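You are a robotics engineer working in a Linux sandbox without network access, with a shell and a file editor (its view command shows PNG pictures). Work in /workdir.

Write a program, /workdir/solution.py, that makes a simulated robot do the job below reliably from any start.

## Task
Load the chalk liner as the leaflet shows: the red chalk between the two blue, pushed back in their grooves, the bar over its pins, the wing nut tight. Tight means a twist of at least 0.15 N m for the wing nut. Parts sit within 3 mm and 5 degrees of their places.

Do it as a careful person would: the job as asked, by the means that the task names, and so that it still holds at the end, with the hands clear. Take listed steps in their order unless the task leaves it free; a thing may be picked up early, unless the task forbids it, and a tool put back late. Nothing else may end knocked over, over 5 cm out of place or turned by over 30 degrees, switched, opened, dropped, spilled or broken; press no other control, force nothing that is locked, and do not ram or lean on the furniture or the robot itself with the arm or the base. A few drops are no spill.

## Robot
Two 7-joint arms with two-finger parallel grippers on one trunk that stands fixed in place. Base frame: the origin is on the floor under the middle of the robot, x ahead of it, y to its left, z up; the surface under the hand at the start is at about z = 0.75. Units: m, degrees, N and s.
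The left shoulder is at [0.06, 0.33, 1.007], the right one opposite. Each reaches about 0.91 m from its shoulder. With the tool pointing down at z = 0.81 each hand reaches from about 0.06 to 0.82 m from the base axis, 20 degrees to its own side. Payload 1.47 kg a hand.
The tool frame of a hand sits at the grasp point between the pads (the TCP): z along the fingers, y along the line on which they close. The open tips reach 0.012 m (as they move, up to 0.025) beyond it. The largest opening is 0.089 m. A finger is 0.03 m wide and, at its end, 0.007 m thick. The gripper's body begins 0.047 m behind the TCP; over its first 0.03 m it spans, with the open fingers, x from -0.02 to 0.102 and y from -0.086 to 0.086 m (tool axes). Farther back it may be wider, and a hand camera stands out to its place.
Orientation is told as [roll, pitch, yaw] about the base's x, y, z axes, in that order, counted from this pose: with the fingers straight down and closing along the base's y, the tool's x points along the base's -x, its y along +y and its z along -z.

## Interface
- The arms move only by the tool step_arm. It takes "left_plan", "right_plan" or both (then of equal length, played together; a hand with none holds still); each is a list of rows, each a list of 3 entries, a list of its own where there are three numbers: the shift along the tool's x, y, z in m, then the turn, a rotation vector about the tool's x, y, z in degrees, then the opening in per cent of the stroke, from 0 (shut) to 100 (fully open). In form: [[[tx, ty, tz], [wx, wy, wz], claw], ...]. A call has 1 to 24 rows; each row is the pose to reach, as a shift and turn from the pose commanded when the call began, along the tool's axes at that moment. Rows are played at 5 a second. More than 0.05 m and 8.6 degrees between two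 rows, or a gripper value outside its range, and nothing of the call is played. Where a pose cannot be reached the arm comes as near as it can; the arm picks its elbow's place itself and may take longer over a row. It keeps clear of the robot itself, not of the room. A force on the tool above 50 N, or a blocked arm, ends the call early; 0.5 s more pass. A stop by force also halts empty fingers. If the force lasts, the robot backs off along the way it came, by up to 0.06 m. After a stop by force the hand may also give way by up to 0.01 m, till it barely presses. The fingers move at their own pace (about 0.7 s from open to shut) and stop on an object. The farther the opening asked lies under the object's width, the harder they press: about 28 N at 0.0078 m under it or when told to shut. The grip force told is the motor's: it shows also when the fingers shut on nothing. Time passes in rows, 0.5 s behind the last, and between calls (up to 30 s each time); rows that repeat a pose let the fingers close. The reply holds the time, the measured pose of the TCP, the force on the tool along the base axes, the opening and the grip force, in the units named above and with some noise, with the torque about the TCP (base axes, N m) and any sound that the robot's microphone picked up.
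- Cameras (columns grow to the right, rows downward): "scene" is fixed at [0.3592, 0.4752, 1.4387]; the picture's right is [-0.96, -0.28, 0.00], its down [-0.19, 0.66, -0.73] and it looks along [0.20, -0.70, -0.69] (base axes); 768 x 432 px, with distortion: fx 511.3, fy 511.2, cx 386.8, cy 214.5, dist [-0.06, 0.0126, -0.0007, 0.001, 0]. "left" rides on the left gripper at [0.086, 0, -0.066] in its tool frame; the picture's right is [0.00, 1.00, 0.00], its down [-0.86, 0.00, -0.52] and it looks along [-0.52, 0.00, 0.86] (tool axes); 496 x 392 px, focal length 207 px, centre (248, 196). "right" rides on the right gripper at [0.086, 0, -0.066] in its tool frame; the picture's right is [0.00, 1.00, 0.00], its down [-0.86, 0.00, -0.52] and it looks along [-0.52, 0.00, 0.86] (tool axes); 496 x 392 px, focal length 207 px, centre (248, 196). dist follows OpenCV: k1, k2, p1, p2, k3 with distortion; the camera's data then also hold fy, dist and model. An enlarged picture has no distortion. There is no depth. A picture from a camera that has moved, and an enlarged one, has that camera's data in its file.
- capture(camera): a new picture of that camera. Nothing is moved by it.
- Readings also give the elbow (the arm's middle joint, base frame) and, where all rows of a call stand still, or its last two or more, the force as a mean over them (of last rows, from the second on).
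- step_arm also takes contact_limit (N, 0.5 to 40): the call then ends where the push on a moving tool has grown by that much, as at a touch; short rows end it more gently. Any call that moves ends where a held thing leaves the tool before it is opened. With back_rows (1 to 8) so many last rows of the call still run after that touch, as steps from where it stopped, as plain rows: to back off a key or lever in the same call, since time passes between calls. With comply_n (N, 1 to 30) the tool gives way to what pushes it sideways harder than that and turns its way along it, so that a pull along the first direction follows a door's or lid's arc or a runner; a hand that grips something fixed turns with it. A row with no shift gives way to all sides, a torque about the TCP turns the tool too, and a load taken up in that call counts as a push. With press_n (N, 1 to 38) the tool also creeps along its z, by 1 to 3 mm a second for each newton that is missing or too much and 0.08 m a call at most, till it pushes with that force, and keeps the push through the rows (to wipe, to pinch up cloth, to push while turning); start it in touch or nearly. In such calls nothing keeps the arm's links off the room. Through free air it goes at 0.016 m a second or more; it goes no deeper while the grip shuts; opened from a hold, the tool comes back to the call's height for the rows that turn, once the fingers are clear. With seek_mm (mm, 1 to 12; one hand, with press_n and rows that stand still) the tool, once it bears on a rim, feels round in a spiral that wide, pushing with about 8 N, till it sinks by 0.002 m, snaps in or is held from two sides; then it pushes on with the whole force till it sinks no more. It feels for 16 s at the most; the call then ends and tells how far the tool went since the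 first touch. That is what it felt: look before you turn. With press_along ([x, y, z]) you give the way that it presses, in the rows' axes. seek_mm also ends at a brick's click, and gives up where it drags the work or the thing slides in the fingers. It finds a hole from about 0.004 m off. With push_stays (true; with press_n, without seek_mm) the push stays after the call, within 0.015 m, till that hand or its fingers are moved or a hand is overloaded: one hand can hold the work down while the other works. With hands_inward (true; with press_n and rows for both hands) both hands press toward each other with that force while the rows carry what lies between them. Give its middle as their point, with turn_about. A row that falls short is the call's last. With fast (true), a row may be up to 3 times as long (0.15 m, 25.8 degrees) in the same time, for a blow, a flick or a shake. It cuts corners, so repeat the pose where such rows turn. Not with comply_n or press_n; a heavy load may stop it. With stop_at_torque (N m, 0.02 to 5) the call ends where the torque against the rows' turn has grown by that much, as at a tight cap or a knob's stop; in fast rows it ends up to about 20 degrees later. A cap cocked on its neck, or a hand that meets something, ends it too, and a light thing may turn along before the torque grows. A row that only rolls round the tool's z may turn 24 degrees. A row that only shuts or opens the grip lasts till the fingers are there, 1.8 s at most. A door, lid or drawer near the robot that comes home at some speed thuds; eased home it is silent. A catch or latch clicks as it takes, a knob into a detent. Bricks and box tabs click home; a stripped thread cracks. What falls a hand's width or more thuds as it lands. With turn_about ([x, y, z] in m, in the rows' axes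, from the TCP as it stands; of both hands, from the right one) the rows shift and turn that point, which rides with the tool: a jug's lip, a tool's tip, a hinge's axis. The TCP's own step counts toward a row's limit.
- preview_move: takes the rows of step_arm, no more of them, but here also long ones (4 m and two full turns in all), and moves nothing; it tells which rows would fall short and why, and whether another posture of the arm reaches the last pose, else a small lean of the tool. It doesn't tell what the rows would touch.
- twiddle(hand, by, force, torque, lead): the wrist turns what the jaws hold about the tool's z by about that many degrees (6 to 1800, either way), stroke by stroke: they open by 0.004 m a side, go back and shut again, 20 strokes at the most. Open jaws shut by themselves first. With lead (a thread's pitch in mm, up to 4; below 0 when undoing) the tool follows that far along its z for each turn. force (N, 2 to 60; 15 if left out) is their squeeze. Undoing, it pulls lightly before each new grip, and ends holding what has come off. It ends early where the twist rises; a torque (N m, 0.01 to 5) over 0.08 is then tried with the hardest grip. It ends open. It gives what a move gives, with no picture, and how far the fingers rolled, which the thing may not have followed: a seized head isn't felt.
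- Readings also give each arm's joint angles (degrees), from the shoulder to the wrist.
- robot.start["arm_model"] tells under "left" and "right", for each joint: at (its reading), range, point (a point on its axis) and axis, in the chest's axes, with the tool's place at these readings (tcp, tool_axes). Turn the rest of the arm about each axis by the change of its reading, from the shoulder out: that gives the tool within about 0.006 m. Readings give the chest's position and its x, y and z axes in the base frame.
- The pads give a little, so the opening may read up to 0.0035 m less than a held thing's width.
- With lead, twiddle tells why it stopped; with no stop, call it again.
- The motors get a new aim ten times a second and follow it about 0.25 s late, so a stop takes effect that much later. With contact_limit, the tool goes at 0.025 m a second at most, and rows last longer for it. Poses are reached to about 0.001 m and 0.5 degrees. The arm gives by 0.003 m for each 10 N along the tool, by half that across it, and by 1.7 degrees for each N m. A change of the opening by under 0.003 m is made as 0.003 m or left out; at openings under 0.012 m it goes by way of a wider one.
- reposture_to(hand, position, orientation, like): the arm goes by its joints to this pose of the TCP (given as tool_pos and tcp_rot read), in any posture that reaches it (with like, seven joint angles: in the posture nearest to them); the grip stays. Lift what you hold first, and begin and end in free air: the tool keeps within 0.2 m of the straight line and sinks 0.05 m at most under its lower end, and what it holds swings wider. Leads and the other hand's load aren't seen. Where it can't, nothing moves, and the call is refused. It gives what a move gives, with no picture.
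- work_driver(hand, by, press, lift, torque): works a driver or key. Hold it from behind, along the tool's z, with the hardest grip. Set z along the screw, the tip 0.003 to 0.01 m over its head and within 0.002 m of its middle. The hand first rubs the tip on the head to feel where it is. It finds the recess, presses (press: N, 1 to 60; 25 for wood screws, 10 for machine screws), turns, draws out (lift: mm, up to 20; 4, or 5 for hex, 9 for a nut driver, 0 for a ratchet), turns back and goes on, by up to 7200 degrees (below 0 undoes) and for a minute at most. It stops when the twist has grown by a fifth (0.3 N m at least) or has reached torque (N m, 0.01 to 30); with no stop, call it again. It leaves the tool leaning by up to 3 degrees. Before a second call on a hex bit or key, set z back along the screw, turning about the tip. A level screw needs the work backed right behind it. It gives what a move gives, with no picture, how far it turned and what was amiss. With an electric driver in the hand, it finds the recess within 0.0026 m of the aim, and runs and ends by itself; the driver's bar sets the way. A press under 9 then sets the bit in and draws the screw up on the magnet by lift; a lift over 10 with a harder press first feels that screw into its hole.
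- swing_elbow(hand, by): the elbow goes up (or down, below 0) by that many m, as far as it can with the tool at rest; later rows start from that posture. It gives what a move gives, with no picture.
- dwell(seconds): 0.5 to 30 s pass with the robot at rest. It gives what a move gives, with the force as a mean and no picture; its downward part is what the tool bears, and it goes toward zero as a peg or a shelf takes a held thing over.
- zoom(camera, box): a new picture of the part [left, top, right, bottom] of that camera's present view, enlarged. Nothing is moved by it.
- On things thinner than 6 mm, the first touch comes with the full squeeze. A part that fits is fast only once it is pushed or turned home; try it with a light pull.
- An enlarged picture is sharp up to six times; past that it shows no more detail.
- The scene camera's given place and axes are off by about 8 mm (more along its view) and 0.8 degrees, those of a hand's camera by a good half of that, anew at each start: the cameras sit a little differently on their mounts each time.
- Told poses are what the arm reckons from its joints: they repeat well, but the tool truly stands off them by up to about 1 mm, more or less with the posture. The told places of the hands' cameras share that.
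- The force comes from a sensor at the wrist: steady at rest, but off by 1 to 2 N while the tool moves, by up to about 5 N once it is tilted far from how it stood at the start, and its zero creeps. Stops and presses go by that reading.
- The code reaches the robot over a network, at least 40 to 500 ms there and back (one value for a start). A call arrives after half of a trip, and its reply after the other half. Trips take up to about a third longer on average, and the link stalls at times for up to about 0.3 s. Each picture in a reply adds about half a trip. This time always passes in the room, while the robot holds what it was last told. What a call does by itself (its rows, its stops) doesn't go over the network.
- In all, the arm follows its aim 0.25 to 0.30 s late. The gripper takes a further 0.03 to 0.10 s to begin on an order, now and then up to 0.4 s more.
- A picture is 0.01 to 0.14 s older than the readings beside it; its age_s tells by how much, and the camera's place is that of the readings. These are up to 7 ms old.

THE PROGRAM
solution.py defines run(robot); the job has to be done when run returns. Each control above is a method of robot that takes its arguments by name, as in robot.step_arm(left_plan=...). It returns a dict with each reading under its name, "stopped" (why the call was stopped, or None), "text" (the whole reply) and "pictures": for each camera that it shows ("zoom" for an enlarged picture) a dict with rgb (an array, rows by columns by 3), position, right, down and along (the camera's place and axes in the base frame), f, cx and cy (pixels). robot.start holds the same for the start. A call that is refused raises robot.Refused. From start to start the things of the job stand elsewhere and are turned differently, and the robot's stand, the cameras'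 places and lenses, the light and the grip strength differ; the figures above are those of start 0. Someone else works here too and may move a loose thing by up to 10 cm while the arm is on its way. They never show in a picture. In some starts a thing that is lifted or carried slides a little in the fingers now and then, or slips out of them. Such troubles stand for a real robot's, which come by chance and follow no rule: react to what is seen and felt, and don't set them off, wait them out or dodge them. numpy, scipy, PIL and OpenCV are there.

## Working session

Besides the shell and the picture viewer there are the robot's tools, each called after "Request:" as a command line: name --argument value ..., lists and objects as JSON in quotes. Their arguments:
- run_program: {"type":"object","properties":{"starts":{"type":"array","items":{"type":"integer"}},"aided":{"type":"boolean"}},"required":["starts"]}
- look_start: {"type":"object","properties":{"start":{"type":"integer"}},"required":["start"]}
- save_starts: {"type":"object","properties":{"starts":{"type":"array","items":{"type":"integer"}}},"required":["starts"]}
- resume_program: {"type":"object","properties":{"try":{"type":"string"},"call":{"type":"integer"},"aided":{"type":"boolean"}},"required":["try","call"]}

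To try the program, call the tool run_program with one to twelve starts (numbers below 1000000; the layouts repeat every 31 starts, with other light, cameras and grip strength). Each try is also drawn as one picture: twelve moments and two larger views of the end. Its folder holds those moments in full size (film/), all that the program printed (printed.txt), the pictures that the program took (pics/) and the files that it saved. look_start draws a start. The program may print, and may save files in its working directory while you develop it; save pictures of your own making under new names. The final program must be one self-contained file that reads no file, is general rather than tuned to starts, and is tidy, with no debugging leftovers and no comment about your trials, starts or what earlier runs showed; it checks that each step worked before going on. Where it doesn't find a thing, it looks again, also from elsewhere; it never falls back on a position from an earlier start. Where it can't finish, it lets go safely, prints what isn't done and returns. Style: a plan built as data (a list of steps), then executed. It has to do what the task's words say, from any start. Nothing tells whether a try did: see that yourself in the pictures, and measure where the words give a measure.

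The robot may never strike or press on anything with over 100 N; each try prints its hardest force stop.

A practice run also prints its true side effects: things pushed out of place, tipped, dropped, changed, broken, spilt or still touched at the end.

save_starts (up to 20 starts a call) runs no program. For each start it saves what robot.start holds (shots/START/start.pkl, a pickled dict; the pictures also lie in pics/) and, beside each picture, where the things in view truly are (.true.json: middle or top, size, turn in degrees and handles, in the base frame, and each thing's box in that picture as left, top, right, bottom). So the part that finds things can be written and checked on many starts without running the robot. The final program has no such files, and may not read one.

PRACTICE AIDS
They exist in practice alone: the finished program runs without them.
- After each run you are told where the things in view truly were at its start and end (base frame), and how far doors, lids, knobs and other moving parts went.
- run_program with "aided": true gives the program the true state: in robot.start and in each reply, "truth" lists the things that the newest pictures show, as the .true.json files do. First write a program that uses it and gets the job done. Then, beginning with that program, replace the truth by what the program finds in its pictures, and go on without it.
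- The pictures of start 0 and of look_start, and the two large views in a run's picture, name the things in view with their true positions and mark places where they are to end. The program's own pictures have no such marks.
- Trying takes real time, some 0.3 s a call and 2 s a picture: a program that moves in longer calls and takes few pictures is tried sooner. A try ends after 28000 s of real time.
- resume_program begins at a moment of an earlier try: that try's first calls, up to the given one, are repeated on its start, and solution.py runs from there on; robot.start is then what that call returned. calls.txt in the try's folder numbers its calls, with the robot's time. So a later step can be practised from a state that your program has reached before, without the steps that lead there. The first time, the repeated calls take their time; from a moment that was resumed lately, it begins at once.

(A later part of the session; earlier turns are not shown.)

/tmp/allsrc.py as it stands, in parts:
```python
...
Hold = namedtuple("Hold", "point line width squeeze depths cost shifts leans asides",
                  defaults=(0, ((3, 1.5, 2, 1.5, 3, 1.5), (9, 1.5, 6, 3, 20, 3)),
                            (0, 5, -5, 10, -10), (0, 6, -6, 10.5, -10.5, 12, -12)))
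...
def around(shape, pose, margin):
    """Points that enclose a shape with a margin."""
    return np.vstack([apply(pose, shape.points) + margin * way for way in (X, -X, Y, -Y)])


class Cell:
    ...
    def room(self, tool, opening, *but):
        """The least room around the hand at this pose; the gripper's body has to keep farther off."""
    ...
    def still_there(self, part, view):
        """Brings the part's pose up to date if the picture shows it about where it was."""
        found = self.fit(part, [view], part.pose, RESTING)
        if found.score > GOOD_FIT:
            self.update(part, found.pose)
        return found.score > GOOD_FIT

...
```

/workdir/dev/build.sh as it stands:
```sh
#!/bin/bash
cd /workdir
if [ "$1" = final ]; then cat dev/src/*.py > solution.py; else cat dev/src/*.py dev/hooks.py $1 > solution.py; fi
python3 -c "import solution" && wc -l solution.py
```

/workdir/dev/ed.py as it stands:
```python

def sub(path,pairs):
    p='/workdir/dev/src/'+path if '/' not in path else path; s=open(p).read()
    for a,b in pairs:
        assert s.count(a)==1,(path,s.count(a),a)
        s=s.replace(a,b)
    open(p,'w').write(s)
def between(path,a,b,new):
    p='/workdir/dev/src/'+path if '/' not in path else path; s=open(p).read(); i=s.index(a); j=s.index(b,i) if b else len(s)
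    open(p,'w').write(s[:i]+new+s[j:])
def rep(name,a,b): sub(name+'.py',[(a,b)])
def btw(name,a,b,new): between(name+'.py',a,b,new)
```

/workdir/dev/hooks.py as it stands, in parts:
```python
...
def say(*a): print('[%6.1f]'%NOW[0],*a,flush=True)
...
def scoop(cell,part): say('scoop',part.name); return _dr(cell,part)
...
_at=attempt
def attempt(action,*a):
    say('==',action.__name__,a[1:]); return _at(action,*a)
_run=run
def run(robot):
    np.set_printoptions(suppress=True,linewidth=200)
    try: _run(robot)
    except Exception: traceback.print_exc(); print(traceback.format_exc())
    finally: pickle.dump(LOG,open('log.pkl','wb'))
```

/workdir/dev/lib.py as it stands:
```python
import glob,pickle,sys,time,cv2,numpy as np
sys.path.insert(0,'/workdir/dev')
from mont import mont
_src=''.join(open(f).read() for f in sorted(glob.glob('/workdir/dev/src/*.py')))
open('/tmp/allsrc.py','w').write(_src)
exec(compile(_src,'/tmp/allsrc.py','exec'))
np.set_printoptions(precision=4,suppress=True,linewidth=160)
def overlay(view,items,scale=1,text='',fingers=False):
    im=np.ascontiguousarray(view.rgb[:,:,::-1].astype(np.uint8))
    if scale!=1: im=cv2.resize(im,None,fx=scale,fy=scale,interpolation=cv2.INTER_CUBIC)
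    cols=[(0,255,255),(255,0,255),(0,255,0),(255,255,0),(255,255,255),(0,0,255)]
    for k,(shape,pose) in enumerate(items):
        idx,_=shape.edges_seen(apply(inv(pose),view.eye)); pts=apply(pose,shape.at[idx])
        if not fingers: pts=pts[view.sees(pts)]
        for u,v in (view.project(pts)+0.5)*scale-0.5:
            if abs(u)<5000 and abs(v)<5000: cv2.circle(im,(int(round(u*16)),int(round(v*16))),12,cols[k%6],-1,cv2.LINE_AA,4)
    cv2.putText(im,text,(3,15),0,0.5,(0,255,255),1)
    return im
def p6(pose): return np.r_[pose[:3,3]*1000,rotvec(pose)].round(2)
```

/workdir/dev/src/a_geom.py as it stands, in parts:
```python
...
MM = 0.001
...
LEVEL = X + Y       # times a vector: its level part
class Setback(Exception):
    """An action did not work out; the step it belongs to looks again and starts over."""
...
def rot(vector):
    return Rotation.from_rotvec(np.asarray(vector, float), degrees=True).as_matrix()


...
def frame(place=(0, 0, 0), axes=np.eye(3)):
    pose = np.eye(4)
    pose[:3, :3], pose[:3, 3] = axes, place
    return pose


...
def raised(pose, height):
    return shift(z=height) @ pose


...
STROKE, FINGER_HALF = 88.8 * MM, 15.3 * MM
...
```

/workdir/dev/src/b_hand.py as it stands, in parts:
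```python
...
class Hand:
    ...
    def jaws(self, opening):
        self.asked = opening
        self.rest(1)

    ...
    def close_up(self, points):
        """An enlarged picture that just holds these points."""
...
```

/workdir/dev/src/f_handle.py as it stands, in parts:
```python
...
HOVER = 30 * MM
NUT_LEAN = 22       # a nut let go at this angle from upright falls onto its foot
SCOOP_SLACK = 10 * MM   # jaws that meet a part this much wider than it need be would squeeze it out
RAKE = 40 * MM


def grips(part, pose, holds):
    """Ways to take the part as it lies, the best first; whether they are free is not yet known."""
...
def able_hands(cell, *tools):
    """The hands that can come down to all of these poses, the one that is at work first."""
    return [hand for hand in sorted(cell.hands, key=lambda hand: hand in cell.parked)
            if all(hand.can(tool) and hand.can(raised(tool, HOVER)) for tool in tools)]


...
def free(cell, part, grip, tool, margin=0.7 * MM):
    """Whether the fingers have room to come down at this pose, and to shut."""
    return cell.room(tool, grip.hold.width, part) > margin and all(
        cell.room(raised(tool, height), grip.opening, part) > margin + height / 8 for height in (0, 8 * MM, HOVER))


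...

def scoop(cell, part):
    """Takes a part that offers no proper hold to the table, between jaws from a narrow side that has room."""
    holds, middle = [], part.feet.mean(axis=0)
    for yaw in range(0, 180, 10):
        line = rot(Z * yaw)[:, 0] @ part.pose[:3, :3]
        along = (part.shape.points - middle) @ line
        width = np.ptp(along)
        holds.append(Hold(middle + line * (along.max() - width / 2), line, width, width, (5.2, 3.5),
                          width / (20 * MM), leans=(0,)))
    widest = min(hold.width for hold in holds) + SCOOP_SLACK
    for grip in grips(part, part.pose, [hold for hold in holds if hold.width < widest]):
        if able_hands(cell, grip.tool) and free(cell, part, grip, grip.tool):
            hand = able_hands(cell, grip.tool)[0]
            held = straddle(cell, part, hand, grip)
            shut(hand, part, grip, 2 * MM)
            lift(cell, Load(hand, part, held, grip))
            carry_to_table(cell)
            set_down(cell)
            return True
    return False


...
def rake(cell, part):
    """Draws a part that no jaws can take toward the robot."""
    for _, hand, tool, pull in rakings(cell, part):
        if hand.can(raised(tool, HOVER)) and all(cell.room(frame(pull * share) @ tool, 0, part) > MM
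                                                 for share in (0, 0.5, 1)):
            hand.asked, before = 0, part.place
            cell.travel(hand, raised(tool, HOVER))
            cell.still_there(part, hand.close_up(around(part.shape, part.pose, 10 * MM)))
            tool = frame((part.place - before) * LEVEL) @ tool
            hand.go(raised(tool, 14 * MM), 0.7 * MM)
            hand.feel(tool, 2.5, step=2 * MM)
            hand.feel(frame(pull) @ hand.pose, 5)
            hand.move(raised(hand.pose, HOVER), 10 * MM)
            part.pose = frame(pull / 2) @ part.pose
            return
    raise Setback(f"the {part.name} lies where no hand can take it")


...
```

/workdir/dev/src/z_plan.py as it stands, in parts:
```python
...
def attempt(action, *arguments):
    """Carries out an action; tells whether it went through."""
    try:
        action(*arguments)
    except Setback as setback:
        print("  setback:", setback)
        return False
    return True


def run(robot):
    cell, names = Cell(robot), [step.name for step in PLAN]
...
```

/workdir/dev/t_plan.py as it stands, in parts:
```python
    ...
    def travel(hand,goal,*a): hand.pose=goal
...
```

Request:
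resume_program --try "030_start14" --call 189 --aided true

```text
start 14: the program ran to its end; ended at 443 s after 53 calls; force stops 0; side effects: liner nut is still touched; picture: runs/032_start14/film.png
truly, at the start (base frame, m): blue chalk middle [0.726, -0.335, 0.775], turned -90.0 degrees; red chalk middle [0.681, -0.335, 0.775], turned -90.0 degrees; blue chalk middle [0.771, -0.335, 0.775], turned -90.0 degrees; clamp bar middle [0.72, 0.07, 0.774], turned -180.0 degrees; wing nut middle [0.825, 0.058, 0.768], turned 71.0 degrees
truly, at the end (base frame, m): blue chalk middle [0.69, -0.185, 0.778], turned 91.0 degrees; red chalk middle [0.725, -0.185, 0.778], turned 91.0 degrees; blue chalk middle [0.759, -0.185, 0.778], turned 90.0 degrees; clamp bar middle [0.724, -0.145, 0.787], turned -180.0 degrees; wing nut middle [0.564, -0.064, 0.774], turned 0.0 degrees; stationery drawer middle [0.514, -0.05, 0.637], slid to 0.0 (shut 0.0, open 0.27); liner holder middle [0.724, -0.105, 0.781], turned -180.0 degrees; liner parts board middle [0.745, -0.13, 0.764], turned -90.0 degrees; binder parts board middle [0.608, -0.061, 0.426], turned -90.0 degrees; liner leaflet middle [0.973, -0.145, 0.883], turned -89.0 degrees; index card middle [0.81, 0.27, 0.751], turned -87.0 degrees
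truly, parts that move: stationery drawer slides from 0 (shut) to 270 (open) mm: 0 at the start, 0 to 0 on the way, 0 at the end; white-clipped folder cover turns from 0 (shut) to 182 (open) degrees: -0 at the start, -0 to -0 on the way, -0 at the end; manila folder cover turns from 0 (shut) to 182 (open) degrees: -0 at the start, -0 to -0 on the way, -0 at the end; navy folder cover turns from 0 (shut) to 182 (open) degrees: -0 at the start, -0 to -0 on the way, -0 at the end
[ 341.7] == <lambda> ()
[ 351.8]   confirm wing nut #0 True best 0.62 817.3 60.2 768.9 86.5 45.6 67.5
[ 351.8] scoop wing nut
[ 351.8] rake wing nut
[ 360.8]   see wing nut #1 False score 0.00 n 0 moved [0. 0. 0.] at 817.3 60.2 768.9 86.5 45.6 67.5
[ 372.7]   raked left 790.9 67.0 828.9 162.8 -29.0 52.9 [-18.  71.  62.  73. -86.  39.  40.]
[ 382.9]   confirm wing nut #3 True best 0.57 795.1 68.7 762.4 0.1 0.0 100.3
[ 382.9] pick wing nut left cost 2.43 w 2.8 tool [790.8  72.4 796.3] z [ 0.2  -0.17 -0.96] x [ 0.14 -0.97  0.2 ] held -2.8 0.0 34.4 0.0 168.0 -0.0 [ -2.  69.  64.  46. -57.  88.  38.]
[ 392.6]   see wing nut #4 True score 0.64 n 207 moved [-0.2 -1.5  0.1] at 795.0 67.2 762.5 -0.1 0.5 100.2
[ 397.4]   see wing nut #5 True score 0.65 n 192 moved [0.1 0.4 0. ] at 795.1 67.6 762.5 -0.3 -0.0 100.4
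[ 401.8]   held #6 -3.0 -0.2 35.2 0.3 168.0 0.3 score ['0.60'] w 2.7 [ -1.  81.  68.  38. -65.  69. -47.]
[ 401.8] put_down 564.1 -64.9 750.4 0.0 0.0 0.0 tool z [-0.21  0.   -0.98] x [-0.98  0.    0.21] wrist_at 127
[ 408.5]   held #7 -3.0 -0.2 35.3 0.3 168.0 -0.2 score ['0.62'] w 2.7 [   4.   78.   78.   56.  -64.   93. -121.]
[ 413.8] STOP left stopped in row 6 (left hand): the force on the tool changed by as much as was asked; the commanded pose now li at [568.6 -64.4 785.2] F [ 0.2 -0.2  0.2] M [0.   0.04 0.01]
[ 419.8]   confirm wing nut #8 True best 0.55 563.2 -64.8 750.4 -0.1 0.1 1.4
[ 419.8] pick wing nut right cost 0.00 w 2.8 tool [563.2 -64.7 785.1] z [ 0. -0. -1.] x [-1.   -0.02  0.  ] held 0.0 0.0 34.7 0.0 -179.9 0.0 [-110.   51.  112.  117.  -46.   89.  -76.]
[ 434.5]   see wing nut #9 True score 0.63 n 207 moved [0.7 0.7 0.1] at 563.9 -64.1 750.6 0.1 -0.1 -0.1
[ 439.2]   see wing nut #10 True score 0.60 n 145 moved [ 0.1 -0.3 -0. ] at 564.0 -64.4 750.5 -0.1 0.2 0.1
[ 442.7]   held #11 -0.6 -0.6 34.5 0.3 -179.9 0.1 score ['0.64'] w 2.7 [ -27.   64.   74.   99.  -65.   72. -116.]
```

```bash
cd /workdir; cat > /tmp/e2.py <<'E'
import sys; sys.path.insert(0,'/workdir/dev')
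from ed import *
btw('f_handle','def scoop(cell, part):','            hand = able_hands(cell, grip.tool)[0]','''def scoop(cell, part):
    """Takes a part that offers no proper hold to the table, between jaws from any side that has room.

    Tells whether there was such a side; wide and slanting jaws would only squeeze the part out.
    """
    holds, middle = [], part.feet.mean(axis=0)
    for yaw in range(0, 180, 10):
        line = rot(Z * yaw)[:, 0] @ part.pose[:3, :3]
        along = (part.shape.points - middle) @ line
        width = np.ptp(along)
        if width < 70 * MM:
            holds.append(Hold(middle + line * (along.max() - width / 2), line, width, width, (5.2, 3.5),
                              width / (20 * MM), leans=(0,)))
    ways = grips(part, part.pose, holds)
    for grip in ways:
        if grip.cost < ways[0].cost + 2.5 and able_hands(cell, grip.tool) and free(cell, part, grip, grip.tool):
''')
rep('f_handle','SCOOP_SLACK = 10 * MM   # jaws that meet a part this much wider than it need be would squeeze it out\n','')
rep('f_handle','RAKE = 40 * MM\n','RAKE = 40 * MM      # how far a part that lies out of reach is drawn in at a time\n')
rep('f_handle','''            hand.asked, before = 0, part.place
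            cell.travel(hand, raised(tool, HOVER))
            cell.still_there(part, hand.close_up(around(part.shape, part.pose, 10 * MM)))
            tool = frame((part.place - before) * LEVEL) @ tool
''','''            hand.asked, before = STROKE / 2, part.place
            cell.travel(hand, raised(tool, HOVER))
            if not cell.still_there(part, hand.close_up(around(part.shape, part.pose, 10 * MM))):
                raise Setback(f"the {part.name} is no longer where it was")
            tool = frame((part.place - before) * LEVEL) @ tool
            hand.jaws(0)
''')
rep('z_plan','''        print("  setback:", setback)
        return False
    return True''','''        print("  setback:", setback)
        return False
    except (ArithmeticError, LookupError, TypeError, ValueError, cv2.error) as fault:
        print("  setback: the pictures or readings made no sense:", repr(fault))
        return False
    return True''')
sub('/workdir/dev/hooks.py',[("""    say('==',action.__name__,a[1:]); return _at(action,*a)""","""    say('==',action.__name__,a[1:])
    def wrapped(*a):
        try: action(*a)
        except Setback: raise
        except Exception: print('FAULT',traceback.format_exc()); raise
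    return _at(wrapped,*a)""")])
E
python3 /tmp/e2.py; cd dev; python3 t_plan.py 234 1 4 6 9 14 16 17 18 22 27 28 2>&1 | cut -c1-170 | head -80
```

```text
1 2 0 1.5s l tips c1.4 t0 -> LEDGE tilt 16; l tips c1.2 t24 -> table tilt 68; l pinch c0.0 t0
1 2 180 0.2s l tips c1.6 t0 -> table tilt 68; l pinch c0.0 t0
1 3 0 0.4s l ends c1.5 t0 -> LEDGE tilt 0; l tips c1.2 t24 -> table tilt 68; l pinch c0.0 t0
1 3 180 0.5s l ends c1.5 t0 -> LEDGE tilt 0; l tips c1.2 t24 -> table tilt 68; l pinch c0.0 t0
1 4 0 0.9s l ends c1.5 t0 -> LEDGE tilt 0; l tips c1.6 t24 -> table tilt 68; l pinch c0.0 t0
1 4 180 0.6s l ends c1.5 t0 -> LEDGE tilt 0; l tips c1.6 t24 -> table tilt 68; l pinch c0.0 t0
4 2 0 0.1s l tips c1.6 t0 -> table tilt 68; l pinch c0.0 t0
4 2 180 0.9s l tips c1.7 t0 -> LEDGE tilt 16; l tips c1.2 t24 -> table tilt 68; l pinch c0.0 t0
4 3 0 1.7s l SCOOP w34 c2.0 z[ 0. -0. -1.]; r ends c1.5 t0 -> LEDGE tilt 0; r tips c1.2 t24 -> table tilt 68; l pinch c0.0 t0
4 3 180 1.6s l SCOOP w34 c1.9 z[-0.  0. -1.]; r ends c1.5 t0 -> LEDGE tilt 0; r tips c1.2 t24 -> table tilt 68; l pinch c0.0 t0
4 4 0 1.7s l SCOOP w34 c2.0 z[-0.  0. -1.]; l ends c1.5 t0 -> LEDGE tilt 0; l tips c1.6 t24 -> table tilt 68; l pinch c0.0 t0
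4 4 180 1.6s l SCOOP w34 c1.9 z[ 0. -0. -1.]; r ends c1.5 t0 -> LEDGE tilt 0; r tips c1.6 t24 -> table tilt 68; l pinch c0.0 t0
6 2 0 1.8s l SCOOP w31 c1.7 z[-0. -0. -1.]; r ends c1.5 t0 -> LEDGE tilt 0; r tips c1.6 t24 -> table tilt 68; r pinch c0.0 t0
6 2 180 1.7s l SCOOP w31 c1.6 z[ 0.  0. -1.]; r ends c1.5 t0 -> LEDGE tilt 0; r tips c1.6 t24 -> table tilt 68; r pinch c0.0 t0
6 3 0 1.3s l SCOOP w28 c1.6 z[-0. -0. -1.]; r ends c1.5 t0 -> LEDGE tilt 0; r tips c1.2 t24 -> table tilt 68; r pinch c0.0 t0
6 3 180 1.6s l SCOOP w28 c1.4 z[ 0.  0. -1.]; r ends c1.5 t0 -> LEDGE tilt 0; r tips c1.2 t24 -> table tilt 68; r pinch c0.0 t0
6 4 0 1.9s l SCOOP w34 c1.9 z[ 0.  0. -1.]; r ends c1.5 t0 -> LEDGE tilt 0; r tips c1.6 t24 -> table tilt 68; r pinch c0.0 t0
6 4 180 1.7s l SCOOP w34 c1.7 z[-0. -0. -1.]; r ends c1.5 t0 -> LEDGE tilt 0; r tips c1.6 t24 -> table tilt 68; r pinch c0.0 t0
9 2 0 1.4s l SCOOP w28 c1.6 z[-0. -0. -1.]; l ends c1.5 t0 -> LEDGE tilt 0; l tips c1.6 t24 -> table tilt 68; l pinch c0.0 t0
9 2 180 1.4s l SCOOP w26 c1.5 z[-0.  0. -1.]; r ends c1.5 t0 -> LEDGE tilt 0; r tips c1.6 t24 -> table tilt 68; r pinch c0.0 t0
9 3 0 1.6s l SCOOP w29 c1.8 z[ 0. -0. -1.]; l ends c1.5 t0 -> LEDGE tilt 0; l tips c1.2 t24 -> table tilt 68; l pinch c0.0 t0
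9 3 180 1.2s l SCOOP w32 c1.6 z[ 0.  0. -1.]; r ends c1.5 t0 -> LEDGE tilt 0; r tips c1.2 t24 -> table tilt 68; r pinch c0.0 t0
9 4 0 1.4s l SCOOP w25 c1.4 z[ 0.  0. -1.]; r ends c1.5 t0 -> LEDGE tilt 0; r tips c1.6 t24 -> table tilt 68; r pinch c0.0 t0
9 4 180 1.9s l SCOOP w20 c1.3 z[-0.  0. -1.]; r ends c1.5 t0 -> LEDGE tilt 0; r tips c1.6 t24 -> table tilt 68; r pinch c0.0 t0
Traceback (most recent call last):
  File "/workdir/dev/t_plan.py", line 46, in <module>
    try: fetch(c,c.nut,[NUT_START@turn(z=y) for y in range(0,360,30)],square_pinch)
         ~~~~~^^^^^^^^^^^^^^^^^^^^^^^^^^^^^^^^^^^^^^^^^^^^^^^^^^^^^^^^^^^^^^^^^^^^^
  File "/tmp/allsrc.py", line 1386, in fetch
    set_aside(cell, part, goals, suits)
    ~~~~~~~~~^^^^^^^^^^^^^^^^^^^^^^^^^^
  File "/tmp/allsrc.py", line 1374, in set_aside
    rake(cell, part)
    ~~~~^^^^^^^^^^^^
  File "/tmp/allsrc.py", line 1345, in rake
    if not cell.still_there(part, hand.close_up(around(part.shape, part.pose, 10 * MM))):
                                  ~~~~~~~~~~~~~^^^^^^^^^^^^^^^^^^^^^^^^^^^^^^^^^^^^^^^^
  File "/tmp/allsrc.py", line 451, in close_up
    return self._view(self.robot.zoom(camera=self.side, box=corners)["pictures"]["zoom"])
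                      ^^^^^^^^^^^^^^^
AttributeError: type object 'R' has no attribute 'zoom'
```

```bash
cd /workdir; dev/build.sh
```

```text
1985 solution.py
```

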